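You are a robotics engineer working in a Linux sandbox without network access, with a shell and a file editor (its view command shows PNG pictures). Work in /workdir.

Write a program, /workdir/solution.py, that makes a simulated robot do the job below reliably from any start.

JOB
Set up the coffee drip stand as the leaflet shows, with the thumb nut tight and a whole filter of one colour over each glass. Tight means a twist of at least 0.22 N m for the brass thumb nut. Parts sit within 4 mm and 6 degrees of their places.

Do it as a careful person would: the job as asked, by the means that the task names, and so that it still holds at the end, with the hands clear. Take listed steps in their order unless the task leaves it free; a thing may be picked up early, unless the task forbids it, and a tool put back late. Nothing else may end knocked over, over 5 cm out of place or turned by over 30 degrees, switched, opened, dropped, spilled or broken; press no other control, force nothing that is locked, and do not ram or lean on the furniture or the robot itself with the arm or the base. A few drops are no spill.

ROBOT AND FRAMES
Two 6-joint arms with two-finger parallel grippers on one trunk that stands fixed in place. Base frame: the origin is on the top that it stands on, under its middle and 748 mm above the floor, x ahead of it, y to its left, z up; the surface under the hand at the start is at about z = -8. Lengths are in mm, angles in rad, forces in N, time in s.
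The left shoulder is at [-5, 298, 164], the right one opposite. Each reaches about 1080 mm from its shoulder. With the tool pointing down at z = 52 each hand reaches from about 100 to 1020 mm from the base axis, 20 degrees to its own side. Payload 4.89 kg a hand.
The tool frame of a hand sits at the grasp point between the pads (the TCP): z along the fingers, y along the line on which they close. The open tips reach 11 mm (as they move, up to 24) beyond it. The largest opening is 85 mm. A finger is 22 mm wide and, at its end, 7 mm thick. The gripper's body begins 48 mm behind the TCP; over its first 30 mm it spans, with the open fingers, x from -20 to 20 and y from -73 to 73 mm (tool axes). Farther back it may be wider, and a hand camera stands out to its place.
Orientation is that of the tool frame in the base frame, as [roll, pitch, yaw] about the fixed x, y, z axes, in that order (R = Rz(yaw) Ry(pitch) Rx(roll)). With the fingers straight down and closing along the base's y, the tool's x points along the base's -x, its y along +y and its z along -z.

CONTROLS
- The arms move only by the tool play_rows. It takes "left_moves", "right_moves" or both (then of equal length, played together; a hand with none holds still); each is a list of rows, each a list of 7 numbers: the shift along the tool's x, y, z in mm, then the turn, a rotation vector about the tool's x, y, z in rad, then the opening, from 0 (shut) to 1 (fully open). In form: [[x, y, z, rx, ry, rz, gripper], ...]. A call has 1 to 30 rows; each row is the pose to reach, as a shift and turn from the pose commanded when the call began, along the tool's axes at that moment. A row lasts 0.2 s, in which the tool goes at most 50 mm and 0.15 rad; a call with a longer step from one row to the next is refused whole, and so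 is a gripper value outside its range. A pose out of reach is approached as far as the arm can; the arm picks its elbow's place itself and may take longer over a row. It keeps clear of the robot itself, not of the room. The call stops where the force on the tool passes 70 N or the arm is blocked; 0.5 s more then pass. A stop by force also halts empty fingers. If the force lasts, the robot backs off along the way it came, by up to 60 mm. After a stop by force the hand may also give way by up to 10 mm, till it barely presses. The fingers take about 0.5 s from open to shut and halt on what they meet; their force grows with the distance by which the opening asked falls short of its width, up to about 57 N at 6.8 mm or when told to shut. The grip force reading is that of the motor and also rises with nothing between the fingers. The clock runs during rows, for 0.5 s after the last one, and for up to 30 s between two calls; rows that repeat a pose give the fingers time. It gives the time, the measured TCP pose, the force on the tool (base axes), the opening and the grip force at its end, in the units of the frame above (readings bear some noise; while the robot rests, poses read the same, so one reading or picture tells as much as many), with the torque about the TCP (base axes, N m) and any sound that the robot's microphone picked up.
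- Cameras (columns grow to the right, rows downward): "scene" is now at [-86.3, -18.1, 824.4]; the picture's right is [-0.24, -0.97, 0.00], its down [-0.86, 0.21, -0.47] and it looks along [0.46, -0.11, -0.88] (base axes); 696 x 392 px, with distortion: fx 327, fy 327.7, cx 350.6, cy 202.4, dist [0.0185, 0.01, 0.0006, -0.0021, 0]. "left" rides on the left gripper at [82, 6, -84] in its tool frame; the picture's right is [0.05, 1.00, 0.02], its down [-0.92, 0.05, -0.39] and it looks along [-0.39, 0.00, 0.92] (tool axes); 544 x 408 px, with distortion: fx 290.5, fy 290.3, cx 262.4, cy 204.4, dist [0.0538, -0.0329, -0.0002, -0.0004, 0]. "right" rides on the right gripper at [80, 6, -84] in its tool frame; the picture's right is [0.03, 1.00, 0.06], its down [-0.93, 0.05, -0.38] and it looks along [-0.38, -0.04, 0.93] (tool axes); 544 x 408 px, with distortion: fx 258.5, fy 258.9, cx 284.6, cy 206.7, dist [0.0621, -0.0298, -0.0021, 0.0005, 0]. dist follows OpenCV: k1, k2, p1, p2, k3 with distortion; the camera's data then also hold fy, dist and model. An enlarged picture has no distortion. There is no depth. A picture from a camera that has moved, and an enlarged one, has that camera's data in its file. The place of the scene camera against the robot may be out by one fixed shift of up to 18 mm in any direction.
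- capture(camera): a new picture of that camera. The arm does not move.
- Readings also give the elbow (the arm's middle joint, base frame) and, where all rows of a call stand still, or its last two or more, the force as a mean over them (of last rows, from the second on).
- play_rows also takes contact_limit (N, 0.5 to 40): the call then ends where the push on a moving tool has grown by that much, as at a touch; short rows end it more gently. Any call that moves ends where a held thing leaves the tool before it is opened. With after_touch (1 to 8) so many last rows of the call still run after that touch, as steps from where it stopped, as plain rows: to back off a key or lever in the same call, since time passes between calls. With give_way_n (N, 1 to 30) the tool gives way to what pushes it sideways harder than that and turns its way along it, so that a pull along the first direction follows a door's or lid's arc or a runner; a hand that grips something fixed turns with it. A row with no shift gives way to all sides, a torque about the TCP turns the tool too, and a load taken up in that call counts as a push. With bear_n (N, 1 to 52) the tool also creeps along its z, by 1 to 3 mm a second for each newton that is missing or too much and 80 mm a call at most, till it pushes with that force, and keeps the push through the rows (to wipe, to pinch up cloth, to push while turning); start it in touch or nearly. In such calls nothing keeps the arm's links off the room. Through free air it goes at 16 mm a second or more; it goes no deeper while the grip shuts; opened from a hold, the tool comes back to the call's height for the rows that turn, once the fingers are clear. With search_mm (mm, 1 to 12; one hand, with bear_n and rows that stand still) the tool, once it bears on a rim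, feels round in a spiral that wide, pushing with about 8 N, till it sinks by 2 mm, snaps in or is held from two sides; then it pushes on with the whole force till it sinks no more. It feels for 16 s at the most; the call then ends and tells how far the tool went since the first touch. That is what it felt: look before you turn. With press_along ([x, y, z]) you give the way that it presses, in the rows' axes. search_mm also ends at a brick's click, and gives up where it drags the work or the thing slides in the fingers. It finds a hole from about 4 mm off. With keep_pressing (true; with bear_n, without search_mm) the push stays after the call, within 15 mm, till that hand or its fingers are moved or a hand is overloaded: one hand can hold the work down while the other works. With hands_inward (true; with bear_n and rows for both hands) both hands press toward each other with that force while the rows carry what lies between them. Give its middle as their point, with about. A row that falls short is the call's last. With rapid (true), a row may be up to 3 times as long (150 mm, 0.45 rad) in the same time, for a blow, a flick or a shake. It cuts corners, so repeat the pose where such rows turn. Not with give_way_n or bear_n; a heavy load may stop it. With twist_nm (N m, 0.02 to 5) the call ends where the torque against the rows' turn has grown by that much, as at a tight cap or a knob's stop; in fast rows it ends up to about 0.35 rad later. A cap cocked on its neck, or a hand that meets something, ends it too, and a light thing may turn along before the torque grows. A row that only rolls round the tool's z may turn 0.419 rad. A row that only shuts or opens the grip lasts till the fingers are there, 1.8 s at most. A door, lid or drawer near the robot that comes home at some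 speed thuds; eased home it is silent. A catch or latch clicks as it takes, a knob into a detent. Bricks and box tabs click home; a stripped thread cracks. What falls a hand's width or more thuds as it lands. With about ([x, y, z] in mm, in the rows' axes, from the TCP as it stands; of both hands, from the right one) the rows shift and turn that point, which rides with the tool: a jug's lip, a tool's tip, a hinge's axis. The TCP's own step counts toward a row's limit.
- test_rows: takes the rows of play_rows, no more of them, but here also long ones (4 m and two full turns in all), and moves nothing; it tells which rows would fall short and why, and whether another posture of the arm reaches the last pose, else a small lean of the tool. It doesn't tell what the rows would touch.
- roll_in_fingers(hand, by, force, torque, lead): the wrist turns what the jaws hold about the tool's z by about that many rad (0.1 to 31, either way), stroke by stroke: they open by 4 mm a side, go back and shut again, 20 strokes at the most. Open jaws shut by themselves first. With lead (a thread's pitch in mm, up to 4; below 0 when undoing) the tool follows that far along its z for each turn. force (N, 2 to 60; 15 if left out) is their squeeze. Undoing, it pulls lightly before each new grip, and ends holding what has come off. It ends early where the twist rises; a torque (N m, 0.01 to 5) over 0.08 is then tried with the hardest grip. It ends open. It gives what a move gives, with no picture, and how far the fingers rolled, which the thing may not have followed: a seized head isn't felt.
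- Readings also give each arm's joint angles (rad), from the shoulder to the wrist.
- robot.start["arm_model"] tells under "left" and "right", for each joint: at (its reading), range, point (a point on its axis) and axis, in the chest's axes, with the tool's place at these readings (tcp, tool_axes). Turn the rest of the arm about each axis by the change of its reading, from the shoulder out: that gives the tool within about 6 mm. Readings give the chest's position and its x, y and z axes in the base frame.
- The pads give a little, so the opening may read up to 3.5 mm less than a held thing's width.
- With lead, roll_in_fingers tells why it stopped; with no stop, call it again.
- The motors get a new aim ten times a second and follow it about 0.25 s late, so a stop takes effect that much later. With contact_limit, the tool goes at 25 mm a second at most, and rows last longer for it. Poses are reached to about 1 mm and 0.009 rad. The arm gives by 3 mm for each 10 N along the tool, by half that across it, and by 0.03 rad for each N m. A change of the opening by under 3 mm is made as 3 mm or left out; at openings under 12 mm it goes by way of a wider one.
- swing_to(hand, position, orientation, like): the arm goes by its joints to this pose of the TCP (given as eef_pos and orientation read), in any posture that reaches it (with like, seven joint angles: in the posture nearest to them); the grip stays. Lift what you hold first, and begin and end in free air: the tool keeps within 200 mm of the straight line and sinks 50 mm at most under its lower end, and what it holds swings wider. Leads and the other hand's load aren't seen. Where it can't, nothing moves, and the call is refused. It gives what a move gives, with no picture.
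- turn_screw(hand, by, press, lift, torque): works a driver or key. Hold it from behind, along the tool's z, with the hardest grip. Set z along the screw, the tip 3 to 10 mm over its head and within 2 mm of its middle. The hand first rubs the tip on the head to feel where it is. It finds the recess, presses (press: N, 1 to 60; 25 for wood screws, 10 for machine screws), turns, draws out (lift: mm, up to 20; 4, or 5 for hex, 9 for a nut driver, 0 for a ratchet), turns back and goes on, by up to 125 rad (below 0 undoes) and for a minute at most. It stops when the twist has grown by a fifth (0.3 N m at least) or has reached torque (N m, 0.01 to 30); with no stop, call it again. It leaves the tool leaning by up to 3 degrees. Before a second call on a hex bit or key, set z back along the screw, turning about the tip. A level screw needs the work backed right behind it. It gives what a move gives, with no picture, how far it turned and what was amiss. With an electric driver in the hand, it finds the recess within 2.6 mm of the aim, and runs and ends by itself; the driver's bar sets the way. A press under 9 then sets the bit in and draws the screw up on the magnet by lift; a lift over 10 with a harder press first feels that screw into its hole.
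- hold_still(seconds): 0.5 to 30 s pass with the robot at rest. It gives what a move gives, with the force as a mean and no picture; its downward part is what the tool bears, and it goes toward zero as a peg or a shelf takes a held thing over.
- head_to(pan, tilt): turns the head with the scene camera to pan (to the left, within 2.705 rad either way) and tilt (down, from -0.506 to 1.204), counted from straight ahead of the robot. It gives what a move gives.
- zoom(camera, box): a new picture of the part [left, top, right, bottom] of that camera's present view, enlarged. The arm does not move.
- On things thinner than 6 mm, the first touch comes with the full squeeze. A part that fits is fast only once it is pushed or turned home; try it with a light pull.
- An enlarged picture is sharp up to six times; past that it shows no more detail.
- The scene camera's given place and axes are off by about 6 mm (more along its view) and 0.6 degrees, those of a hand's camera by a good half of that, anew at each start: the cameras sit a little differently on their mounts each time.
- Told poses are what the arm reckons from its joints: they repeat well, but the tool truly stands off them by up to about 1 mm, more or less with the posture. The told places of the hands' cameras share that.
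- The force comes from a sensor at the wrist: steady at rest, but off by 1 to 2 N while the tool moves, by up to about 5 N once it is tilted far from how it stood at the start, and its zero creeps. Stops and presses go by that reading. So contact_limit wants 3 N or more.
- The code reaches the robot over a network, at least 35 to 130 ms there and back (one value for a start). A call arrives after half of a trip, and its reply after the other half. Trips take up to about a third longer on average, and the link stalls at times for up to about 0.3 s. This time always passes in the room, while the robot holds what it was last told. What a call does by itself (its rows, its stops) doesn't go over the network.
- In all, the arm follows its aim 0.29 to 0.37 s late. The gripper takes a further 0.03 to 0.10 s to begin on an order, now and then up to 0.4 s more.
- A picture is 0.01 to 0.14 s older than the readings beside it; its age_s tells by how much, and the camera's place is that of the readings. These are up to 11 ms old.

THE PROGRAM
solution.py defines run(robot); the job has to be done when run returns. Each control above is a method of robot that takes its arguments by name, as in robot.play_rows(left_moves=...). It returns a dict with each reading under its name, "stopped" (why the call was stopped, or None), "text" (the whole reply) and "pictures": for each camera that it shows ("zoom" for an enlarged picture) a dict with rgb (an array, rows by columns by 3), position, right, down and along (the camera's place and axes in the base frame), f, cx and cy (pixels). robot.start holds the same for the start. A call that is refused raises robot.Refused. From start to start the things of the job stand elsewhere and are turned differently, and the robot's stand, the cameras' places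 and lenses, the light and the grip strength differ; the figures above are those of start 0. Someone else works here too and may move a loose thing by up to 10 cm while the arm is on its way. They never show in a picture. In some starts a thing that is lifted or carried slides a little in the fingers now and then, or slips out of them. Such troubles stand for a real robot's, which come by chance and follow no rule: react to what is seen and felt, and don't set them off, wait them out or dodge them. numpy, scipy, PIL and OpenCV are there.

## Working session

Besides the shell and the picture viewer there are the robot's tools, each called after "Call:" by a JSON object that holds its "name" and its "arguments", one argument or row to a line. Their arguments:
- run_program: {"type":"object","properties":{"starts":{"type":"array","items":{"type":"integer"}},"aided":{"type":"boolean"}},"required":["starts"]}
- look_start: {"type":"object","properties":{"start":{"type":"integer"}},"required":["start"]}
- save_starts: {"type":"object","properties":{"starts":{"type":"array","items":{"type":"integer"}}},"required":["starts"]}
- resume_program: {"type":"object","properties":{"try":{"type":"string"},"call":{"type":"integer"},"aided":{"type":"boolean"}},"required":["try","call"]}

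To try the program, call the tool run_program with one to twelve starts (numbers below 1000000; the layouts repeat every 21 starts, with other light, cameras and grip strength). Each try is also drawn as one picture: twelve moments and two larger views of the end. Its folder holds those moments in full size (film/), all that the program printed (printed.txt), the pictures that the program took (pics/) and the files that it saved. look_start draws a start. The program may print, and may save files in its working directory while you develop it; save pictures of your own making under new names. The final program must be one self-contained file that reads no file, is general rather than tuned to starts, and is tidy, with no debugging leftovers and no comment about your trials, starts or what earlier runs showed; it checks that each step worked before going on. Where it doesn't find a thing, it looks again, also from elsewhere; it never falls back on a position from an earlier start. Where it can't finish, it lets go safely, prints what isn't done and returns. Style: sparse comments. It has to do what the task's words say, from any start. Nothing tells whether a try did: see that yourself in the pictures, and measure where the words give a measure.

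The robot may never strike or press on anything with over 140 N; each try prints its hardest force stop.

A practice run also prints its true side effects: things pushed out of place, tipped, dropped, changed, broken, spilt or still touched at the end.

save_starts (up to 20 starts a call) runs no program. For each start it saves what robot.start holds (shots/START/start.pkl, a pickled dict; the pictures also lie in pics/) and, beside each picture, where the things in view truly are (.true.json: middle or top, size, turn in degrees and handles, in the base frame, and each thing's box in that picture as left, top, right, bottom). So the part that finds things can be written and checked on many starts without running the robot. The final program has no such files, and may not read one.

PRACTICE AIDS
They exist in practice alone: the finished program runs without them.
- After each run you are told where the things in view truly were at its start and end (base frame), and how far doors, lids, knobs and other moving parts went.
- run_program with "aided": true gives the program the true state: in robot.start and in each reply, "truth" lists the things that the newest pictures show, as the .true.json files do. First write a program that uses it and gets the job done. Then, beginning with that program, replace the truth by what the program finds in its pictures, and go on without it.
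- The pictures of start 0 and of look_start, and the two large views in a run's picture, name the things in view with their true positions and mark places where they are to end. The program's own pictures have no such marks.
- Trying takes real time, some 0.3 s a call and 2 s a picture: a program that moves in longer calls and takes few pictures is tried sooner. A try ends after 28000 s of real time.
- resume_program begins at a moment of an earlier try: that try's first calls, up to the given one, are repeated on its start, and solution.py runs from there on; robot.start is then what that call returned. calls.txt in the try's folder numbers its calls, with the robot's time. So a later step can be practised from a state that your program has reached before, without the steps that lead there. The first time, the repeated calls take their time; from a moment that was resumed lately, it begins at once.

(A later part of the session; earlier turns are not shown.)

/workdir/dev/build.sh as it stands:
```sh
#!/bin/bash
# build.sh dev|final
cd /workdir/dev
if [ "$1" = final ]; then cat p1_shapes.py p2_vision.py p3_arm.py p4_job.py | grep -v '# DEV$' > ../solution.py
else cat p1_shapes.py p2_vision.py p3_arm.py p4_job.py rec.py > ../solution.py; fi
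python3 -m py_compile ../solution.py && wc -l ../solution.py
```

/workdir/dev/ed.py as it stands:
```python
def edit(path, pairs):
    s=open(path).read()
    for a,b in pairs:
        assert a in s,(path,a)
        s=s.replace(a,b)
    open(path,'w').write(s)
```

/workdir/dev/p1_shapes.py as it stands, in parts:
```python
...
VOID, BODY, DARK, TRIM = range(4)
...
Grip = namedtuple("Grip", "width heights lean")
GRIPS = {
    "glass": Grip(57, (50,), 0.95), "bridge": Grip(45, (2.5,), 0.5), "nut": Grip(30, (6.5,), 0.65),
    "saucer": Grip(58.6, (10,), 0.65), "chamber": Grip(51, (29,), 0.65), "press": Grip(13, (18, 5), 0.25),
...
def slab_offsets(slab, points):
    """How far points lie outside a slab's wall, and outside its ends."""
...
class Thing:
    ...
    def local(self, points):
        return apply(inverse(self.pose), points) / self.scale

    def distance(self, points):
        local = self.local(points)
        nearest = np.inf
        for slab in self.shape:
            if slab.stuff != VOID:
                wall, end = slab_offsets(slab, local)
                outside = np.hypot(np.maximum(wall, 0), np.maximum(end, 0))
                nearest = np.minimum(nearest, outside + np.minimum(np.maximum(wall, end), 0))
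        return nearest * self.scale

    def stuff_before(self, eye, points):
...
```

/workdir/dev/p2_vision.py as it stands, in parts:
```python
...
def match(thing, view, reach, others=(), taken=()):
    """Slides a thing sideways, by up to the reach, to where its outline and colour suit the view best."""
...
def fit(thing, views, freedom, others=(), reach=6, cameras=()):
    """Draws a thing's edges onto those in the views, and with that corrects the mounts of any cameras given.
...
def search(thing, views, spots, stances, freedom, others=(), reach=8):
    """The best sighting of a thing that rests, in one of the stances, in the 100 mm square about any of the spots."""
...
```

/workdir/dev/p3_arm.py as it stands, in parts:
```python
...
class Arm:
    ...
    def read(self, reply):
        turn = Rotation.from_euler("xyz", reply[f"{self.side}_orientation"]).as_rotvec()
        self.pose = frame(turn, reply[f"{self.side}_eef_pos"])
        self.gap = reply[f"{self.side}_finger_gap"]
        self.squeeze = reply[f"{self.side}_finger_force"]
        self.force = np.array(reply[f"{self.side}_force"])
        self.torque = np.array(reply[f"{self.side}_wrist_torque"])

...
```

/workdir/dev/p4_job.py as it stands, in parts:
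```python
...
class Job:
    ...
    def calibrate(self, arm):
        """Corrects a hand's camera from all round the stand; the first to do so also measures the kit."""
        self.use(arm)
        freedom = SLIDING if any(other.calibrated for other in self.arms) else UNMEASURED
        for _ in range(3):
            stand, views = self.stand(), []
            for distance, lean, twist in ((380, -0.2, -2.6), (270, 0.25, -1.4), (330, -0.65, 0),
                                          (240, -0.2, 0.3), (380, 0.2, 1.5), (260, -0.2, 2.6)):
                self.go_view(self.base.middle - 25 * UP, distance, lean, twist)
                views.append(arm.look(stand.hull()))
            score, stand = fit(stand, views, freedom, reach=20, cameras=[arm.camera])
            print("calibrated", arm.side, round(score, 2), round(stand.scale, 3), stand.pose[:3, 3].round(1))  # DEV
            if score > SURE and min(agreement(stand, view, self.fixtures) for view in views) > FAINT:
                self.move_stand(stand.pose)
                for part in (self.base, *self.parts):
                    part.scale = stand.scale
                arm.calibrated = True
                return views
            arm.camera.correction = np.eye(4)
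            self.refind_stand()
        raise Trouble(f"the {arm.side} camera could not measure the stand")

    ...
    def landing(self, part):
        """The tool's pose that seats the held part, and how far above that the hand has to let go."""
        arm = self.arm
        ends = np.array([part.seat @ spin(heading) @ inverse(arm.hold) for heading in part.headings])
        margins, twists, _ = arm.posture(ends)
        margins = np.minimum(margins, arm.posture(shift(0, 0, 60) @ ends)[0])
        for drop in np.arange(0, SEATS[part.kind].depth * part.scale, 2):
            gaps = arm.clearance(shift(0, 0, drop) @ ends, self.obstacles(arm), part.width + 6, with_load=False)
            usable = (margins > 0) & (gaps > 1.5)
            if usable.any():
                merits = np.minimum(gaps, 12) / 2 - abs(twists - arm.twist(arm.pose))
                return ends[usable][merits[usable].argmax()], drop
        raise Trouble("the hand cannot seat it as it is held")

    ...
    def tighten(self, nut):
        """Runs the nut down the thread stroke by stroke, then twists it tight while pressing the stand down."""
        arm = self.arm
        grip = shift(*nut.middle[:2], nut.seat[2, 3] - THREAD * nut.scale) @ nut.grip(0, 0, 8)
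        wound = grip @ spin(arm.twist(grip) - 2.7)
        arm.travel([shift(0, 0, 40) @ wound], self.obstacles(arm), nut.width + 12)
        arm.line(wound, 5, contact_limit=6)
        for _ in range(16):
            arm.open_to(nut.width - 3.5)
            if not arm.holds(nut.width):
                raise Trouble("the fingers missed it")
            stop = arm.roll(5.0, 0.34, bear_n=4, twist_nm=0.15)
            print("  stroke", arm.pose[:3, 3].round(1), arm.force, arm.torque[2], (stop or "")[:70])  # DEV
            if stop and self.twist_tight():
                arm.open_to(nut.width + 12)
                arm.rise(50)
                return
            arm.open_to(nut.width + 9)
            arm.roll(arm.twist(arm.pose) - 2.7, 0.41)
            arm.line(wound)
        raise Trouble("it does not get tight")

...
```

```bash
cd /workdir; cut -c1-130 runs/014_start7/out.txt | head -120
```

```text
  find_glasses_by_feet clear glass 0.76 [ 153.1 -263.2   33.6] tilt 0 
  find_glasses_by_feet clear glass 0.33 LOW [264.1 627.1  39.2] tilt 0 
  prepare wooden base 0.70 [381.6 234.9  73.6] tilt 0 
leaflet 0.96 1.0 [533. 181.]
calibrated left 0.54 0.987 [383.7 234.2  -5.3]
calibrated right 0.71 0.987 [383.3 233.8  -5.3]
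  find_parts wooden bridge 0.76 [190.6 178.6  -0. ] tilt 0 
  find_parts green saucer 0.76 [280.8  -5.4  12.8] tilt 1 
  find_parts red saucer 0.76 [232.7 429.    5. ] tilt 1 
  find_parts green lid 0.87 [ 211.4 -181.8   11.2] tilt 1 
  find_parts red lid 0.85 [196.9 520.   15.1] tilt 1 
  find_parts green chamber 0.58 [123.3 -87.4  17.9] tilt 1 
  find_parts red chamber 0.78 [204.3 587.4  23.2] tilt 1 
  find_parts green press 0.86 [ 289.1 -136.1   11.8] tilt 1 
  find_parts red press 0.89 [263.2 566.2  12.4] tilt 2 
  find_parts brass nut 0.76 [298.  459.7   6.8] tilt 7 
  find_parts clear glass 0.79 [274.8 655.6  34.2] tilt 1 d [121.6 918.8  -0.6]
  find_parts clear glass 0.75 [ 158.4 -267.5   34.6] tilt 0 
63 t=95 clear glass #0
  inspect clear glass 0.82 [ 157.8 -266.6   34.4] tilt 0 d [-0.6  0.9 -0.1]
  pick clear glass 0.84 [ 157.8 -266.4   34.9] tilt 0 d [-0.1  0.2  0.5]
  pick? clear glass 0.85 [ 157.6 -266.4   35.5] tilt 0 d [-0.2 -0.   0.6]
  grip right lean 0.20 gap -1.5 sq 20.5 F [-0.1  0.2  0.1] pinned 0
  place? clear glass 0.86 [478.  271.3 139.9] tilt 12 d [-0.   0.   0.6]
  place? wooden base 0.80 [383.6 233.   61.8] tilt 0 d [ 0.3 -0.8  0.2]
  touch True -0.7 drop 0.0 at [ 0.3 -0.4]
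  inspect clear glass 0.83 [459.9 243.8  48.3] tilt 0 d [ 0.2 -1.  -0.8]
  sits [ 0.2 -1.  -0.8] tilt 0.00
80 t=152 clear glass #0
  inspect clear glass 0.86 [274.6 654.8  34.2] tilt 0 d [-0.2 -0.8  0. ]
  pick clear glass 0.88 [274.6 655.1  34.8] tilt 0 d [0.  0.2 0.5]
  pick? clear glass 0.86 [275.2 655.6  34.8] tilt 1 d [0.5 0.5 0. ]
  grip left lean 0.00 gap -0.7 sq 27.4 F [-0.1 -0.3  0.2] pinned 0
  place? clear glass 0.84 [314.8 194.2 141.3] tilt 0 d [ 0.3 -0.4 -0.4]
  place? wooden base 0.74 [384.1 234.5  61.8] tilt 0 d [0.5 1.5 0.1]
  touch True -1.4 drop 0.0 at [ 0.  -0.5]
  inspect clear glass 0.88 [307.7 222.6  47.9] tilt 0 d [-0.3 -0.5 -1.3]
  sits [-0.3 -0.5 -1.3] tilt 0.00
100 t=192 wooden bridge #0
  inspect wooden bridge 0.83 [192.6 178.4   0.5] tilt 0 d [ 2.1 -0.2  0.5]
  pick wooden bridge 0.85 [192.6 178.4   0.4] tilt 0 d [-0.   0.  -0.1]
  pick? wooden bridge 0.89 [192.6 178.4   0.6] tilt 0 d [0.  0.1 0.2]
  grip left lean 0.00 gap -1.2 sq 20.2 F [ 0.1 -0.1  0.8] pinned 0
  place? wooden bridge 0.81 [380.4 166.  181.3] tilt 0 d [-0.5  0.1 -0.3]
  place? wooden base 0.74 [383.4 234.5  61.8] tilt 0 d [-0.7  0.  -0.1]
  touch True -0.6 drop 0.0 at [1.2 0.1]
  inspect wooden bridge 0.84 [384.2 234.5 110.3] tilt 0 d [ 0.8  0.1 -1. ]
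  sits [ 0.8  0.1 -1. ] tilt 0.01
117 t=218 brass nut #0
  inspect brass nut 0.93 [299.  459.5   7.7] tilt 2 d [ 0.9 -0.2  0.9]
  pick brass nut 0.91 [298.9 459.3   7.1] tilt 1 d [-0.1 -0.2 -0.6]
  pick? brass nut 0.92 [298.9 459.    6.6] tilt 1 d [ 0.  -0.4 -0.5]
  grip left lean 0.10 gap -0.4 sq 27.2 F [ 0.4 -0.3  0.5] pinned 0
  place? brass nut 0.83 [417.4 213.3 205.8] tilt 6 d [-0.2 -0.1 -0.4]
  place? wooden bridge 0.85 [384.  234.5 111.1] tilt 0 d [-0.2 -0.  -0.2]
  touch True -0.3 drop 0.0 at [-0.3 -0.4]
  inspect brass nut 0.77 [383.7 234.  134.6] tilt 1 d [-0.3 -0.5  1.3]
  sits [-0.3 -0.5  1.3] tilt 0.01
  stroke [383.7 234.7 147.7] [-0.1  0.7  3. ] 0.01 
brass nut: the fingers missed it
144 t=264 brass nut #1
  install wooden base 0.78 [382.8 234.   63.8] tilt 0 d [-0.6 -0.5  2.1]
  inspect brass nut 0.95 [382.1 233.7 133.8] tilt 2 d [-1.   0.2  0.4]
brass nut: the fingers missed it
152 t=281 brass nut #2
  install wooden base 0.77 [381.8 233.8  63.8] tilt 0 d [-0.9 -0.2  2. ]
  inspect brass nut 0.91 [381.1 233.6 134. ] tilt 2 d [-0.1  0.1  0.2]
brass nut: the fingers missed it
160 t=297 brass nut #3
  install wooden base 0.78 [380.4 233.5  63.7] tilt 0 d [-1.4 -0.2  2. ]
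  inspect brass nut 0.96 [380.6 233.4 134.2] tilt 1 d [1.  0.  0.2]
brass nut: the fingers missed it
168 t=314 brass nut #4
  install wooden base 0.77 [379.4 233.7  63.8] tilt 0 d [-1.   0.1  2. ]
  inspect brass nut 0.87 [379.5 232.7 133.9] tilt 2 d [-0.1 -0.8 -0.4]
  stroke [379.6 233.5 147.7] [-0.9  3.6  3.1] 0.03 
  stroke [379.3 233.3 147. ] [-0.9  3.2  2.8] 0.03 
  stroke [380.1 234.  147.4] [-0.5  3.8  5.9] 0.03 
brass nut: the fingers missed it
191 t=362 brass nut #5
  install wooden base 0.77 [379.  233.2  63.7] tilt 0 d [-0.4 -0.5  2. ]
  inspect brass nut 0.94 [379.1 233.2 131.4] tilt 0 d [-0.1  1.  -2.5]
  stroke [379.  233.5 147. ] [-0.1 -0.7  3.5] 0.01 
  stroke [379.1 233.2 147.1] [0.1 0.4 2.8] 0.03 
  stroke [378.8 233.1 147.6] [0.5 1.3 3. ] 0.03 
  stroke [379.5 233.6 147.7] [-0.5  3.2  5.3] 0.03 
  stroke [378.9 233.1 146.4] [ 1.3 -0.7 -0.5] 0.06 stopped in row 13 (left hand): the torque grew by the amount asked; th
  tight [-0.7  0.2 10.9] 0.5
  install wooden base 0.77 [378.9 232.7  63.7] tilt 0 d [-0.1 -0.5  1.9]
  inspect brass nut 0.75 [379.1 233.1 126.2] tilt 1 d [-0.5  0.4  1.2]
  sits [-0.5  0.4  1.2] tilt 0.01
228 t=434 green saucer #0
  inspect green saucer 0.84 [280.9  -5.4  14.5] tilt 1 d [0.  0.1 1.7]
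  pick green saucer 0.83 [281.1  -5.2  14.5] tilt 0 d [ 0.2  0.2 -0. ]
  pick? green saucer 0.78 [280.8  -5.2  14.7] tilt 0 d [-0.3 -0.   0.2]
  grip left lean 0.00 gap -0.2 sq 27.7 F [ 0.2 -0.4  0.6] pinned 0
  place? green saucer 0.80 [340.7 210.4 197.8] tilt 0 d [-0.6 -0.1 -0.2]
  place? wooden bridge 0.77 [378.9 232.9 110.9] tilt 0 d [-0.6  0.1 -0.2]
  touch True -0.3 drop 0.0 at [-0.1 -0.6]
  inspect green saucer 0.85 [302.2 221.2 119.8] tilt 0 d [-0.6 -0.2 -0. ]
  sits [-0.6 -0.2 -0. ] tilt 0.00
245 t=457 red saucer #0
  inspect red saucer 0.86 [233.3 428.6   7.2] tilt 1 d [ 0.6 -0.3  2.2]
  pick red saucer 0.81 [233.4 428.7   7.3] tilt 1 d [0.1 0.1 0.1]
  pick? red saucer 0.75 [233.4 428.8   7.6] tilt 0 d [-0.   0.1  0.3]
  grip left lean 0.33 gap -0.2 sq 27.4 F [ 0.5 -0.2  0.4] pinned 0
  place? red saucer 0.76 [486.  212.5 196.9] tilt 19 d [ 0.7 -0.6 -0.3]
  place? wooden bridge 0.81 [378.5 232.9 110.8] tilt 0 d [-0.4  0.  -0.2]
  touch True -0.4 drop 0.0 at [0.1 0.2]
  inspect red saucer 0.84 [454.4 244.4 119.4] tilt 0 d [-0.2  0.1 -0.2]
  sits [-0.2  0.1 -0.2] tilt 0.01
262 t=481 green chamber #0
  inspect green chamber 0.82 [124.1 -86.4  19.7] tilt 1 d [0.8 1.  1.8]
  pick green chamber 0.77 [123.9 -86.7  19.2] tilt 0 d [-0.2 -0.3 -0.5]
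  pick? green chamber 0.74 [123.8 -86.9  19.3] tilt 0 d [-0.1 -0.2  0.1]
  grip left lean 0.00 gap -0.3 sq 26.9 F [ 0.4 -0.2  0.3] pinned 0
  place? green chamber 0.68 [330.5 212.2 237.6] tilt 1 d [-0.1  0.1  0.1]
  place? green saucer 0.87 [302.3 221.1 119.8] tilt 0 d [ 0.1 -0.2 -0.1]
  touch True -0.4 drop 0.0 at [0.7 0.4]
  inspect green chamber 0.62 [302.7 221.1 143.8] tilt 0 d [0.4 0.  0.3]
```

View /workdir/runs/014_start7/film.png

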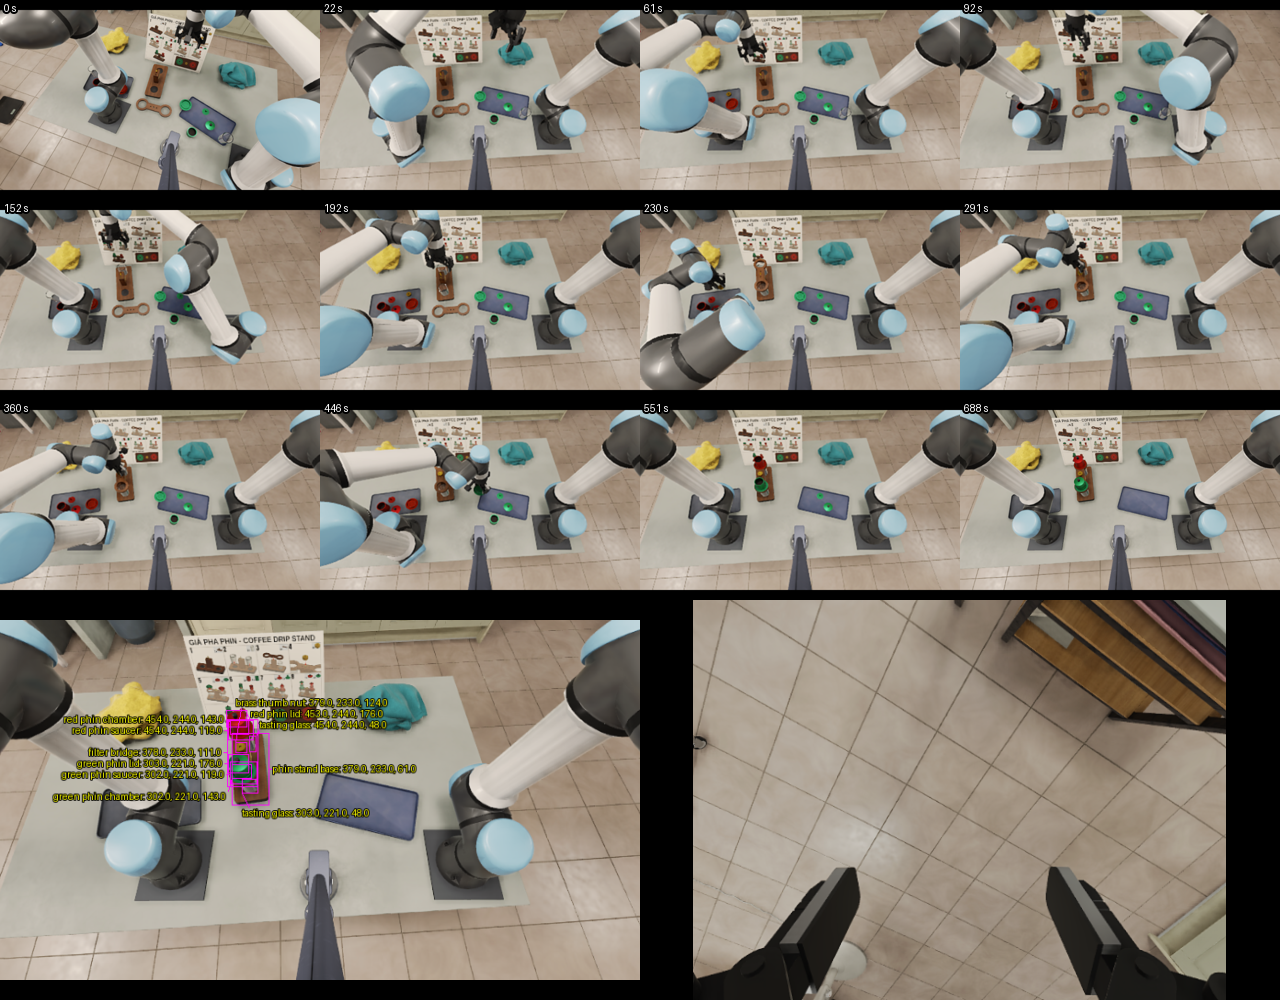

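```bash
cd /workdir; sed -n '135,143p;149,151p;157,159p' runs/014_start7/log.txt | cut -c1-200; tail -1 runs/014_start7/log.txt | cut -c1-50; sed -n '121,400p' runs/014_start7/out.txt | grep -v -E "pick|grip" | cut -c1-110; cat runs/014_start7/printed.txt | tail -5 | cut -c1-300; ls runs/014_start7
```

```text
135 t=246.2 real=363 play_rows send<play<travel<tighten [brass nut] {'left_moves': 23} [385.7, 233.7, 190.6] gap 41.2 sq 0.0 F[0.4, -0.1, 0.0] T[0.02, 0.07, -0.01] 
136 t=247.2 real=365 play_rows send<play<travel<tighten [brass nut] {'left_moves': 1} [383.7, 233.9, 188.2] gap 41.2 sq 0.1 F[0.3, -0.3, 0.2] T[0.05, 0.05, 0.03] 
137 t=249.9 real=367 play_rows send<play<line<tighten [brass nut] {'left_moves': 10, 'contact_limit': 6} [383.2, 233.9, 148.5] gap 41.2 sq 0.1 F[0.2, 0.0, 0.4] T[0.0, 0.02, 0.0] 
138 t=251.0 real=370 play_rows send<open_to<tighten<install [brass nut] {'left_moves': 1} [383.6, 234.4, 148.7] gap 29.2 sq 14.1 F[1.3, 2.3, 0.8] T[0.04, -0.03, -0.01] 
139 t=254.8 real=380 play_rows send<roll<tighten<install [brass nut] {'left_moves': 15, 'bear_n': 4, 'twist_nm': 0.15} [383.7, 234.7, 147.7] gap 29.2 sq 14.0 F[-0.1, 0.7, 3.0] T[-0.03, 0.01, 0.01] 
140 t=255.9 real=382 play_rows send<open_to<tighten<install [brass nut] {'left_moves': 1} [383.5, 234.3, 146.5] gap 38.4 sq 0.1 F[0.1, 0.1, 0.0] T[-0.02, 0.02, 0.0] 
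141 t=259.2 real=385 play_rows send<roll<tighten<install [brass nut] {'left_moves': 13} [383.6, 234.3, 146.3] gap 38.4 sq 0.0 F[0.4, -0.5, 0.2] T[0.05, 0.06, 0.0] 
142 t=260.4 real=387 play_rows send<play<line<tighten [brass nut] {'left_moves': 2} [383.5, 233.5, 148.1] gap 38.4 sq 0.0 F[0.2, 0.1, -0.2] T[-0.01, 0.03, 0.0] 
143 t=261.5 real=389 play_rows send<open_to<tighten<install [brass nut] {'left_moves': 1} [383.7, 234.2, 148.4] gap 27.2 sq 4.3 F[3.1, 0.1, -1.1] T[0.01, 0.01, -0.02] 
149 t=274.4 real=406 play_rows send<play<travel<tighten [brass nut] {'left_moves': 15} [382.5, 234.2, 188.2] gap 41.6 sq 0.1 F[0.3, 0.0, 0.4] T[0.0, 0.05, 0.01] 
150 t=277.1 real=410 play_rows send<play<line<tighten [brass nut] {'left_moves': 10, 'contact_limit': 6} [382.1, 234.3, 148.3] gap 41.6 sq 0.0 F[0.3, -0.4, 0.2] T[0.06, 0.04, 0.01] 
151 t=278.3 real=412 play_rows send<open_to<tighten<install [brass nut] {'left_moves': 1} [382.3, 234.5, 148.4] gap 27.2 sq 3.2 F[1.1, 1.2, 0.2] T[0.04, 0.02, 0.0] 
157 t=291.1 real=430 play_rows send<play<travel<tighten [brass nut] {'left_moves': 15} [381.2, 233.5, 188.1] gap 41.6 sq 0.0 F[0.2, 0.4, -0.2] T[-0.06, 0.04, 0.02] 
158 t=293.6 real=432 play_rows send<play<line<tighten [brass nut] {'left_moves': 9, 'contact_limit': 6} [381.3, 233.5, 148.6] gap 41.6 sq 0.2 F[0.2, 0.5, 0.1] T[-0.07, 0.03, 0.01] 
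159 t=294.7 real=435 play_rows send<open_to<tighten<install [brass nut] {'left_moves': 1} [381.5, 233.8, 148.8] gap 27.2 sq 2.6 F[1.4, 2.2, 0.6] T[0.0, 0.04, -0.01] 
384 t=688.2 real=1092 play_rows send<play<travel<p
  sits [0.4 0.  0.3] tilt 0.01
279 t=507 red chamber #0
  inspect red chamber 0.89 [203.9 587.1  23.3] tilt 1 d [-0.3 -0.3  0.1]
red chamber: it has moved
286 t=519 red chamber #1
  inspect red chamber 0.00 LOW [205.6 586.9  22.7] tilt 5 d [ 1.5 -0.7 -0.1]
  inspect red chamber 0.91 [242.8 629.9  22. ] tilt 1 d [38.7 42.3 -0.8]
  inspect red chamber 0.90 [242.5 629.4  22.7] tilt 0 d [-0.3 -0.5  0.7]
  place? red chamber 0.79 [471.2 271.5 236.9] tilt 0 d [0.4 0.5 0.2]
  place? red saucer 0.80 [454.7 244.4 119.5] tilt 0 d [ 0.3 -0.  -0.2]
  touch True -0.2 drop 0.0 at [-0.1 -0.1]
  inspect red chamber 0.74 [454.4 243.7 143.7] tilt 0 d [-0.4 -0.8  0.6]
  sits [-0.4 -0.8  0.6] tilt 0.01
306 t=546 green press #0
  inspect green press 0.93 [ 288.1 -136.4   13. ] tilt 0 d [-1.  -0.4  1.2]
  place? green press 0.92 [317.9 245.7 248.9] tilt 0 d [ 0.1  0.4 -1.1]
  place? green chamber 0.63 [302.4 220.8 143.5] tilt 0 d [-0.2 -0.3 -0. ]
  touch False 17.9 drop 18.0 at [-0.5  0. ]
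  feel_in? green chamber 0.75 [302.3 220.8 143.4] tilt 0 d [-0.1  0.  -0. ]
  inspect green press 0.91 [303.5 221.6 148.8] tilt 0 d [1.1 0.7 1.6]
  sits [1.1 0.7 1.6] tilt 0.00
325 t=579 red press #0
  inspect red press 0.95 [262.8 565.8  12.1] tilt 0 d [-0.4 -0.4 -0.3]
  place? red press 0.91 [487.8 243.1 248.5] tilt 7 d [ 1.3 -0.2 -0.7]
  place? red chamber 0.81 [454.  243.8 143.2] tilt 0 d [-0.3  0.2  0. ]
  touch False 18.4 drop 18.0 at [-0.   0.4]
  feel_in? red chamber 0.65 [454.  243.9 143.2] tilt 0 d [-0.   0.1  0.1]
  inspect red press 0.90 [454.1 242.3 147.4] tilt 0 d [ 0.1 -1.6  0.4]
  sits [ 0.1 -1.6  0.4] tilt 0.00
345 t=615 green lid #0
  inspect green lid 0.93 [ 210.5 -181.7   12.6] tilt 0 d [-0.9  0.1  1.4]
  place? green lid 0.86 [320.5 250.6 252.6] tilt 1 d [ 0.1 -0.1 -0.2]
  place? green chamber 0.70 [302.6 220.3 143.6] tilt 0 d [ 0.3 -0.5  0.2]
  touch True -0.3 drop 0.0 at [0.  0.1]
  inspect green lid 0.90 [302.9 220.3 175.3] tilt 0 d [ 0.3  0.  -0.8]
  sits [ 0.3  0.  -0.8] tilt 0.00
363 t=648 red lid #0
  inspect red lid 0.95 [194.6 519.7  12.7] tilt 0 d [-2.2 -0.3 -2.3]
  place? red lid 0.87 [481.9 215.1 249.4] tilt 19 d [ 0.1 -0.2 -0.3]
  place? red chamber 0.83 [453.9 244.1 143.3] tilt 0 d [-0.2  0.2  0.1]
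  touch True -0.8 drop 0.0 at [ 0.2 -0.3]
  inspect red lid 0.91 [453.8 243.8 175.5] tilt 0 d [-0.1 -0.2 -0.4]
  sits [-0.1 -0.2 -0.4] tilt 0.00
The drip stand is set up.
calls.pkl
calls.txt
film
film.png
log.txt
out.txt
pics
printed.txt
solution.py
```

```bash
cd /workdir/dev; python3 - <<'E'
from ed import edit
edit('p1_shapes.py',[('"nut": Grip(30,','"nut": Grip(29,'),
('''            if slab.stuff != VOID:
                wall, end = slab_offsets(slab, local)
''','''            wall, end = slab_offsets(slab, local)
            if slab.stuff == VOID:
                nearest = np.maximum(nearest, np.minimum(-wall, local[..., 2] - slab.z0))
            else:
''')])
edit('p4_job.py',[("nut.width - 3.5","nut.width - 4.5"),("(gaps > 1.5)","(gaps > 2)"),("nut.width + 9","nut.width + 10"),
('''            score, stand = fit(stand, views, freedom, reach=20, cameras=[arm.camera])
''','''            for reach in (20, 6):
                score, stand = fit(stand, views, freedom, self.fixtures, reach, [arm.camera])
''')])
E
./build.sh dev
cat > summ.py <<'E'
"""summ.py PREFIX: condensed view of runs/PREFIX*/out.txt"""
import sys,glob,re
for d in sorted(glob.glob(f'/workdir/runs/{sys.argv[1]}*'),key=lambda d:int(d.split('start')[1])):
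    L=open(d+'/out.txt').read().splitlines(); last=open(d+'/log.txt').read().splitlines()[-1].split()
    sits=[[float(x) for x in re.findall(r'-?\d+\.\d*',l)] for l in L if l.startswith('  sits')]
    print('==',d.split('/')[-1],*last[:3],'| cal',[l.split()[2] for l in L if l.startswith('calibrated')],'strokes',sum('stroke' in l for l in L),'tight',[l.split()[-1] for l in L if l.startswith('  tight')],'drops',[l.split()[4] for l in L if l.startswith('  touch') and l.split()[4]!='0.0'],'maxlean',max([l.split()[3] for l in L if l.startswith('  grip')],default=0),'|',L[-1][:150])
    head=''; touches=[]
    for l in L[:-1]:
        w=l.split()
        if not w: continue
        if w[0]=='touch': touches.append(w[2]+('' if w[1]=='True' else 'n')); continue
        if touches and not w[0].startswith('feel'):
            if len(touches)>1 or ('bridge' in head and float(touches[0].strip('n'))>3): print('   ',head,'touches',*touches)
            touches=[]
        if re.match(r'\d+ t=',l): head=l; continue
        m=re.search(r' (\d\.\d\d)( LOW)? \[',l)
        if l.startswith(('leaflet','calibrated')) or 'by_feet' in l or 'stroke' in l or w[0]=='tight': continue
        if w[0]=='sits':
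            x=[float(v) for v in re.findall(r'-?\d+\.\d*',l)]
            if (x[0]**2+x[1]**2)**.5>2.2 or abs(x[2])>3 or x[3]>.07: print('   ',head,l)
        elif w[0]=='grip':
            if w[-1]!='0' or float(w[7])<12: print('   ',head,l)
        elif not m or float(m.group(1))<.55: print('   ',head.split(' ')[0],l[:130].strip())
E
```

```text
1412 ../solution.py
```

Call:
{"name": "run_program", "arguments": {
  "starts": [13,15,19,6,3,20]
}}

```text
start 13: the program ran to its end; ended at 310 s after 157 calls; force stops 0; side effects: none; picture: runs/015_start13/film.png
truly, at the start (base frame, mm): phin stand base middle [392.0, 225.0, 64.0], turned -99.0 degrees; filter bridge middle [224.0, 261.0, 0.0], turned -95.0 degrees; green phin saucer middle [209.0, -12.0, 7.0], turned 171.0 degrees; green phin chamber middle [216.0, -201.0, 23.0], turned -89.0 degrees; green phin press middle [308.0, -57.0, 11.0], turned 20.0 degrees; green phin lid middle [115.0, -107.0, 8.0], turned 147.0 degrees; tasting glass middle [284.0, 673.0, 29.0], turned -164.0 degrees; red phin chamber middle [188.0, 636.0, 26.0], turned -20.0 degrees; red phin press middle [462.0, 539.0, 7.0], turned -163.0 degrees; tasting glass middle [285.0, -217.0, 36.0], turned -92.0 degrees; brass thumb nut middle [233.0, 670.0, 7.0], turned -177.0 degrees; drip stand leaflet middle [642.0, 184.0, 126.0], turned -82.0 degrees; yellow t-shirt middle [593.0, 701.0, 40.0], its own corners (two of the hem, then the upper outer ends) [[665.0, 652.0, -5.0], [639.0, 713.0, -5.0], [575.0, 813.0, -5.0], [673.0, 733.0, -5.0]], the middle of its top edge [598.0, 756.0, 65.0], 12% lying open; navy parts tray middle [259.0, -124.0, -1.0], turned -89.0 degrees; teal shorts middle [640.0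, -233.0, 27.0], its own corners (two of the hem, then the upper outer ends) [[594.0, -224.0, -5.0], [610.0, -354.0, -5.0], [714.0, -347.0, -1.0], [732.0, -198.0, -4.0]], the middle of its top edge [665.0, -307.0, -5.0], 18% lying open
truly, at the end (base frame, mm): phin stand base middle [392.0, 225.0, 64.0], turned -99.0 degrees; filter bridge middle [224.0, 261.0, 0.0], turned -95.0 degrees; green phin saucer middle [209.0, -12.0, 7.0], turned 171.0 degrees; green phin chamber middle [216.0, -201.0, 23.0], turned -89.0 degrees; green phin press middle [308.0, -57.0, 11.0], turned 20.0 degrees; green phin lid middle [115.0, -107.0, 8.0], turned 147.0 degrees; tasting glass middle [284.0, 673.0, 29.0], turned -164.0 degrees; red phin saucer middle [223.0, 420.0, 18.0], turned -86.0 degrees; red phin chamber middle [188.0, 636.0, 26.0], turned -20.0 degrees; red phin press middle [462.0, 539.0, 7.0], turned -163.0 degrees; tasting glass middle [405.0, 304.0, 50.0], turned -57.0 degrees; brass thumb nut middle [233.0, 670.0, 7.0], turned -177.0 degrees

start 15: the program ran to its end; ended at 764 s after 418 calls; force stops 0; side effects: none; picture: runs/015_start15/film.png
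truly, at the start (base frame, mm): phin stand base middle [390.0, 140.0, 72.0], turned 145.0 degrees; filter bridge middle [207.0, 152.0, 6.0], turned -104.0 degrees; red phin saucer middle [282.0, 358.0, 13.0], turned -59.0 degrees; red phin chamber middle [316.0, 501.0, 30.0], turned 131.0 degrees; red phin press middle [343.0, 420.0, 18.0], turned 176.0 degrees; red phin lid middle [360.0, 341.0, 19.0], turned -55.0 degrees; tasting glass middle [127.0, -268.0, 44.0], turned 18.0 degrees; green phin saucer middle [242.0, -91.0, 13.0], turned -19.0 degrees; green phin chamber middle [393.0, 512.0, 30.0], turned -168.0 degrees; green phin press middle [244.0, -179.0, 18.0], turned 128.0 degrees; green phin lid middle [-42.0, -117.0, 14.0], turned -10.0 degrees; tasting glass middle [205.0, -276.0, 44.0], turned -137.0 degrees; brass thumb nut middle [285.0, 449.0, 12.0], turned 11.0 degrees; drip stand leaflet middle [638.0, 64.0, 132.0], turned -99.0 degrees; navy parts tray middle [202.0, -190.0, 5.0], turned -115.0 degrees
truly, at the end (base frame, mm): phin stand base middle [388.0, 141.0, 72.0], turned 145.0 degrees; filter bridge middle [388.0, 142.0, 125.0], turned -35.0 degrees; red phin saucer middle [456.0, 93.0, 135.0], turned -109.0 degrees; red phin chamber middle [456.0, 93.0, 161.0], turned 65.0 degrees; red phin press middle [456.0, 94.0, 164.0], turned 125.0 degrees; red phin lid middle [360.0, 341.0, 19.0], turned -55.0 degrees; tasting glass middle [456.0, 92.0, 58.0], turned -91.0 degrees; green phin saucer middle [321.0, 190.0, 135.0], turned 17.0 degrees; green phin chamber middle [320.0, 190.0, 161.0], turned 125.0 degrees; green phin press middle [321.0, 189.0, 164.0], turned 151.0 degrees; green phin lid middle [-46.0, -115.0, 14.0], turned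 23.0 degrees; tasting glass middle [320.0, 190.0, 58.0], turned -96.0 degrees; brass thumb nut middle [388.0, 141.0, 140.0], turned -26.0 degrees

start 19: the program ran to its end; ended at 589 s after 331 calls; force stops 0; side effects: none; picture: runs/015_start19/film.png
truly, at the start (base frame, mm): phin stand base middle [471.0, -189.0, 62.0], turned -13.0 degrees; filter bridge middle [283.0, -226.0, 0.0], turned -81.0 degrees; green phin saucer middle [358.0, -427.0, 12.0], turned -108.0 degrees; green phin chamber middle [234.0, 205.0, 23.0], turned 100.0 degrees; green phin press middle [430.0, -524.0, 12.0], turned 22.0 degrees; green phin lid middle [219.0, -495.0, 8.0], turned 167.0 degrees; tasting glass middle [324.0, 158.0, 36.0], turned -86.0 degrees; red phin saucer middle [309.0, 11.0, 7.0], turned -82.0 degrees; red phin chamber middle [364.0, -536.0, 23.0], turned -176.0 degrees; red phin press middle [344.0, 82.0, 12.0], turned 32.0 degrees; red phin lid middle [249.0, 88.0, 12.0], turned -81.0 degrees; tasting glass middle [447.0, -590.0, 36.0], turned 106.0 degrees; brass thumb nut middle [343.0, 233.0, 7.0], turned 98.0 degrees; yellow t-shirt middle [626.0, 292.0, 41.0], its own corners (two of the hem, then the upper outer ends) [[702.0, 250.0, -4.0], [671.0, 308.0, -4.0], [599.0, 402.0, -5.0], [703.0, 331.0, -5.0]], the middle of its top edge [627.0, 348.0, 66.0], 12% lying open; navy parts tray middle [396.0, -560.0, 0.0], turned -83.0 degrees
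truly, at the end (base frame, mm): phin stand base middle [471.0, -189.0, 62.0], turned -13.0 degrees; filter bridge middle [471.0, -189.0, 112.0], turned -13.0 degrees; green phin saucer middle [396.0, -172.0, 121.0], turned -47.0 degrees; green phin chamber middle [395.0, -172.0, 144.0], turned 73.0 degrees; green phin lid middle [395.0, -172.0, 177.0], turned -118.0 degrees; tasting glass middle [547.0, -206.0, 49.0], turned -100.0 degrees; red phin saucer middle [547.0, -205.0, 121.0], turned -114.0 degrees; red phin chamber middle [548.0, -205.0, 144.0], turned -129.0 degrees; red phin lid middle [547.0, -204.0, 177.0], turned -124.0 degrees; tasting glass middle [395.0, -171.0, 49.0], turned 167.0 degrees; brass thumb nut middle [471.0, -189.0, 126.0], turned 56.0 degrees

start 6: the program ran to its end; ended at 484 s after 215 calls; force stops 0; side effects: none; picture: runs/015_start6/film.png
truly, at the start (base frame, mm): phin stand base middle [433.0, -146.0, 59.0], turned 167.0 degrees; filter bridge middle [185.0, -295.0, 0.0], turned -80.0 degrees; red phin saucer middle [259.0, -4.0, 8.0], turned -146.0 degrees; red phin chamber middle [286.0, 156.0, 22.0], turned 180.0 degrees; red phin press middle [287.0, 78.0, 11.0], turned 80.0 degrees; red phin lid middle [194.0, 113.0, 12.0], turned 89.0 degrees; tasting glass middle [187.0, 232.0, 34.0], turned 6.0 degrees; green phin saucer middle [365.0, -428.0, 7.0], turned -102.0 degrees; green phin chamber middle [330.0, -580.0, 22.0], turned 64.0 degrees; green phin press middle [295.0, -413.0, 11.0], turned 65.0 degrees; green phin lid middle [242.0, -509.0, 8.0], turned -166.0 degrees; tasting glass middle [426.0, -636.0, 34.0], turned 153.0 degrees; brass thumb nut middle [248.0, 229.0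, 6.0], turned 73.0 degrees; yellow t-shirt middle [555.0, 337.0, 41.0], its own corners (two of the hem, then the upper outer ends) [[633.0, 299.0, -4.0], [599.0, 355.0, -5.0], [521.0, 445.0, -5.0], [629.0, 380.0, -5.0]], the middle of its top edge [552.0, 393.0, 66.0], 12% lying open; navy parts tray middle [360.0, -528.0, 1.0], turned -80.0 degrees; drip stand leaflet middle [680.0, -128.0, 127.0], turned -79.0 degrees
truly, at the end (base frame, mm): phin stand base middle [433.0, -146.0, 59.0], turned 167.0 degrees; filter bridge middle [185.0, -295.0, 0.0], turned -80.0 degrees; red phin saucer middle [259.0, -4.0, 8.0], turned -146.0 degrees; red phin chamber middle [286.0, 156.0, 22.0], turned 180.0 degrees; red phin press middle [287.0, 78.0, 11.0], turned 80.0 degrees; red phin lid middle [194.0, 113.0, 12.0], turned 89.0 degrees; tasting glass middle [506.0, -163.0, 47.0], turned 8.0 degrees; green phin saucer middle [365.0, -428.0, 7.0], turned -102.0 degrees; green phin chamber middle [330.0, -580.0, 22.0], turned 64.0 degrees; green phin press middle [295.0, -413.0, 11.0], turned 65.0 degrees; tasting glass middle [361.0, -129.0, 47.0], turned -144.0 degrees; brass thumb nut middle [248.0, 229.0, 6.0], turned 73.0 degrees

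start 3: the program ran to its end; ended at 667 s after 394 calls; force stops 0; side effects: none; picture: runs/015_start3/film.png
truly, at the start (base frame, mm): phin stand base middle [386.0, 178.0, 63.0], turned -92.0 degrees; filter bridge middle [260.0, 182.0, -2.0], turned -99.0 degrees; red phin saucer middle [282.0, -15.0, 6.0], turned -71.0 degrees; red phin chamber middle [298.0, 624.0, 22.0], turned -127.0 degrees; red phin press middle [375.0, 460.0, 10.0], turned -133.0 degrees; red phin lid middle [288.0, 549.0, 11.0], turned -64.0 degrees; tasting glass middle [392.0, 610.0, 35.0], turned -3.0 degrees; green phin saucer middle [287.0, 403.0, 6.0], turned 151.0 degrees; green phin chamber middle [190.0, -237.0, 26.0], turned -24.0 degrees; green phin press middle [303.0, -96.0, 10.0], turned 117.0 degrees; green phin lid middle [240.0, -120.0, 10.0], turned -106.0 degrees; tasting glass middle [278.0, -225.0, 35.0], turned -20.0 degrees; brass thumb nut middle [385.0, 673.0, 4.0], turned -166.0 degrees; slate parts tray middle [337.0, 531.0, -2.0], turned -94.0 degrees; drip stand leaflet middle [634.0, 117.0, 125.0], turned -78.0 degrees; navy parts tray middle [259.0, -147.0, -2.0], turned -98.0 degrees
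truly, at the end (base frame, mm): phin stand base middle [384.0, 179.0, 63.0], turned -92.0 degrees; filter bridge middle [384.0, 179.0, 115.0], turned -92.0 degrees; red phin saucer middle [387.0, 260.0, 125.0], turned -21.0 degrees; red phin chamber middle [387.0, 260.0, 150.0], turned 155.0 degrees; red phin press middle [388.0, 260.0, 153.0], turned -162.0 degrees; red phin lid middle [387.0, 260.0, 184.0], turned -126.0 degrees; tasting glass middle [387.0, 259.0, 49.0], turned -50.0 degrees; green phin saucer middle [381.0, 97.0, 124.0], turned 88.0 degrees; green phin chamber middle [380.0, 97.0, 149.0], turned 5.0 degrees; green phin lid middle [381.0, 98.0, 184.0], turned -95.0 degrees; tasting glass middle [381.0, 97.0, 49.0], turned 24.0 degrees; brass thumb nut middle [384.0, 179.0, 130.0], turned -80.0 degrees

start 20: the program ran to its end; ended at 775 s after 436 calls; force stops 0; side effects: none; picture: runs/015_start20/film.png
truly, at the start (base frame, mm): phin stand base middle [381.0, 203.0, 68.0], turned -101.0 degrees; filter bridge middle [229.0, 200.0, 2.0], turned -105.0 degrees; red phin saucer middle [254.0, 408.0, 15.0], turned 94.0 degrees; red phin chamber middle [345.0, 416.0, 26.0], turned 3.0 degrees; red phin press middle [341.0, 515.0, 14.0], turned 49.0 degrees; red phin lid middle [266.0, 547.0, 16.0], turned -103.0 degrees; tasting glass middle [372.0, 588.0, 40.0], turned -97.0 degrees; green phin saucer middle [252.0, -21.0, 9.0], turned -37.0 degrees; green phin chamber middle [76.0, -147.0, 22.0], turned 12.0 degrees; green phin press middle [290.0, -132.0, 14.0], turned -2.0 degrees; green phin lid middle [224.0, -121.0, 15.0], turned -87.0 degrees; tasting glass middle [294.0, -229.0, 40.0], turned -106.0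 degrees; brass thumb nut middle [317.0, 603.0, 8.0], turned -2.0 degrees; slate parts tray middle [320.0, 532.0, 2.0], turned -97.0 degrees; drip stand leaflet middle [615.0, 197.0, 128.0], turned -107.0 degrees; navy parts tray middle [266.0, -130.0, 2.0], turned -87.0 degrees
truly, at the end (base frame, mm): phin stand base middle [381.0, 203.0, 68.0], turned -101.0 degrees; filter bridge middle [381.0, 204.0, 121.0], turned -101.0 degrees; red phin saucer middle [397.0, 286.0, 131.0], turned 52.0 degrees; red phin chamber middle [396.0, 286.0, 157.0], turned -25.0 degrees; red phin press middle [397.0, 287.0, 160.0], turned 5.0 degrees; red phin lid middle [397.0, 287.0, 192.0], turned -159.0 degrees; tasting glass middle [397.0, 285.0, 54.0], turned -92.0 degrees; green phin saucer middle [364.0, 122.0, 131.0], turned -19.0 degrees; green phin chamber middle [364.0, 122.0, 157.0], turned -7.0 degrees; green phin lid middle [364.0, 123.0, 192.0], turned -84.0 degrees; tasting glass middle [363.0, 122.0, 54.0], turned -73.0 degrees; brass thumb nut middle [381.0, 203.0, 136.0], turned -156.0 degrees
```

```bash
cd /workdir; python3 dev/summ.py 015 | cut -c1-210
```

```text
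== 015_start3 394 t=666.6 real=1002 | cal ['0.67', '0.7'] strokes 7 tight ['0.34', '0.17', '0.83'] drops ['14.0', '14.0'] maxlean 0.20 | The drip stand is set up.
     find_parts green chamber 0.51 [ 192.2 -238.    22.9] tilt 3
    80 t=159 clear glass #0 touches 3.4 3.1 3.6 3.4 3.4 3.1 3.1 3.5 2.8 2.9 3.4 3.5 3.1 2.6
    80 clear glass: it does not go into its seat
    143 t=257 wooden bridge #0 touches 12.0
    160 inspect brass nut 0.03 LOW [386.2 177.8 140.8] tilt 4 d [-0.4  0.4  2.2]
    160 inspect brass nut 0.03 LOW [386.2 177.8 140.8] tilt 4 d [-0.4  0.4  2.2]
    160 t=282 brass nut #0   sits [ 1.8 -0.7 -2. ] tilt 0.30
    160 t=282 brass nut #0   sits [ 3.  -1.1 -3.5] tilt 0.34
    160 brass nut: it does not sit right
    185 t=316 brass nut #1   sits [ 0.9 -0.5  3.3] tilt 0.08
== 015_start6 215 t=483.6 real=617 | cal ['0.67', '0.71'] strokes 0 tight [] drops [] maxlean 0.10 | Stopped, as the wooden bridge could not be fitted. Not done: wooden bridge, brass nut, green saucer, red sauc
     prepare wooden base 0.30 LOW [ 436.8 -142.8   57.2] tilt 0
     find_parts brass nut 0.51 [247.7 230.2   7.3] tilt 6
    130 wooden bridge: the left arm did not get there: it fell short
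    137 wooden bridge: the left arm did not get there: it fell short
    146 wooden bridge: the left arm did not get there: it fell short
    156 wooden bridge: the left arm did not get there: it fell short
    193 wooden bridge: the left arm did not get there: it fell short
    202 wooden bridge: the left arm did not get there: it fell short
== 015_start13 157 t=310.1 real=648 | cal ['0.73', '0.7'] strokes 0 tight [] drops [] maxlean 1.00 | Stopped, as the clear glass could not be fitted. Not done: clear glass, wooden bridge, brass nut, green sauce
     find_parts red chamber 0.53 [188.  637.2  27.2] tilt 3
    79 inspect clear glass 0.28 LOW [ 403.9 -568.1   25.7] tilt 85 d [ 2.5 -6.9 -0.4]
    79 clear glass: it has moved
    87 inspect clear glass 0.15 LOW [ 376.  -500.8   30.6] tilt 69 d [-0.3  5.8  0.5]
    87 clear glass: it has moved
    95 inspect clear glass 0.06 LOW [ 370.5 -630.    28.5] tilt 59 d [0.5 7.1 0.5]
    95 inspect clear glass 0.47 [ 523.4 -505.6   25.2] tilt 100 d [153.4 131.5  -2.8]
    95 inspect clear glass 0.11 LOW [ 524.4 -514.3   26.2] tilt 83 d [ 1.1 -8.7  1. ]
    95 inspect clear glass 0.35 LOW [ 492.2 -608.3   26.5] tilt 88 d [ 0.4 -7.7 -1.1]
    95 inspect clear glass 0.51 [ 537.7 -686.5   25.8] tilt 107 d [  0.4 -14.6   1.6]
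    95 pick clear glass 0.50 [ 537.7 -686.2   26.5] tilt 107 d [0.  0.3 0.7]
    95 pick? clear glass 0.48 [ 538.4 -702.1   27.6] tilt 93 d [  0.7 -15.8   1.1]
    95 t=192 clear glass #2   grip right lean 1.00 gap -4.0 sq 0.0 F [ 0.1 -0.6  1.9] pinned 0
    95 clear glass: the fingers missed it
    112 inspect clear glass 0.04 LOW [635.  381.5  24.6] tilt 89 d [  4.1 -10.4  -0.1]
    112 clear glass: no hand can get at it
    149 clear glass: no hand can get at it
    152 clear glass: no hand can get at it
== 015_start15 418 t=763.8 real=1091 | cal ['0.69', '0.7'] strokes 8 tight ['-0.16', '0.38'] drops ['14.0', '14.0'] maxlean 0.33 | Stopped, as the green lid could not be fitted. Not done: green lid, red lid.
     prepare wooden base 0.52 [393.  139.3  82.4] tilt 0
    214 green chamber: it has moved
    219 inspect green chamber 0.01 LOW [392.2 515.5  32.8] tilt 8 d [-0.3  3.3  1.6]
    295 green lid: the right arm did not get there: it fell short
    311 green lid: the right arm did not get there: it fell short
    325 green lid: the right arm did not get there: it fell short
    340 green lid: the right arm did not get there: it fell short
    385 green lid: the right arm did not get there: it fell short
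    400 green lid: the right arm did not get there: it fell short
== 015_start19 331 t=589.3 real=854 | cal ['0.64', '0.69'] strokes 7 tight ['0.53'] drops ['12.0', '12.0'] maxlean 0.33 | The drip stand is set up.
    103 t=207 wooden bridge #0 touches 22.4 22.2 11.3
== 015_start20 436 t=774.8 real=1190 | cal ['0.73', '0.74'] strokes 7 tight ['0.8'] drops ['14.0', '14.0'] maxlean 0.20 | The drip stand is set up.
     find_parts red chamber 0.54 [344.9 416.5  26.4] tilt 2
    117 inspect brass nut 0.00 LOW [ 153.8 -617.6   11.1] tilt 90 d [0. 0. 0.]
    117 inspect brass nut 0.00 LOW [ 320.2 -585.4   14.7] tilt 90 d [0. 0. 0.]
    117 inspect brass nut 0.00 LOW [ 320.2 -585.4   14.7] tilt 90 d [0. 0. 0.]
    117 inspect brass nut 0.54 [ 327.  -584.3   10.5] tilt 94 d [ 6.8  1.1 -4.2]
    117 brass nut: it has moved
    129 inspect brass nut 0.00 LOW [ 326.8 -584.     7.3] tilt 94 d [0. 0. 0.]
    129 inspect brass nut 0.15 LOW [ 415.  -573.    14.5] tilt 93 d [88.2 11.   7.2]
    129 inspect brass nut 0.00 LOW [ 326.8 -584.     7.3] tilt 94 d [0. 0. 0.]
    129 inspect brass nut 0.00 LOW [ 326.8 -584.     7.3] tilt 94 d [0. 0. 0.]
    129 inspect brass nut 0.54 [ 325.4 -587.4    5.7] tilt 95 d [-1.3 -3.4 -1.6]
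    129 pick brass nut 0.50 [ 325.2 -587.3    3.6] tilt 95 d [-0.2  0.2 -2.1]
    129 brass nut: it has moved
    140 inspect brass nut 0.00 LOW [ 325.2 -587.3    3.6] tilt 95 d [0. 0. 0.]
    140 inspect brass nut 0.35 [ 361.9 -559.9   14.4] tilt 92 d [36.7 27.3 10.8]
    140 inspect brass nut 0.00 LOW [ 361.9 -559.9   14.4] tilt 92 d [0. 0. 0.]
    140 inspect brass nut 0.00 LOW [ 361.9 -559.9   14.4] tilt 92 d [0. 0. 0.]
    140 inspect brass nut 0.52 [ 361.  -566.2   10.9] tilt 93 d [-0.9 -6.3 -3.5]
    140 brass nut: it has moved
    151 find_parts red saucer 0.47 [252.3 407.8  11.3] tilt 2 d [-0.6 -0.3  2.1]
    277 t=483 green chamber #0 touches 6.3 6.5 6.6 6.1 6.1 6.7 6.6 6.2 6.3 6.2 6.4 6.2 6.1 6.0
    277 green chamber: it does not go into its seat
```

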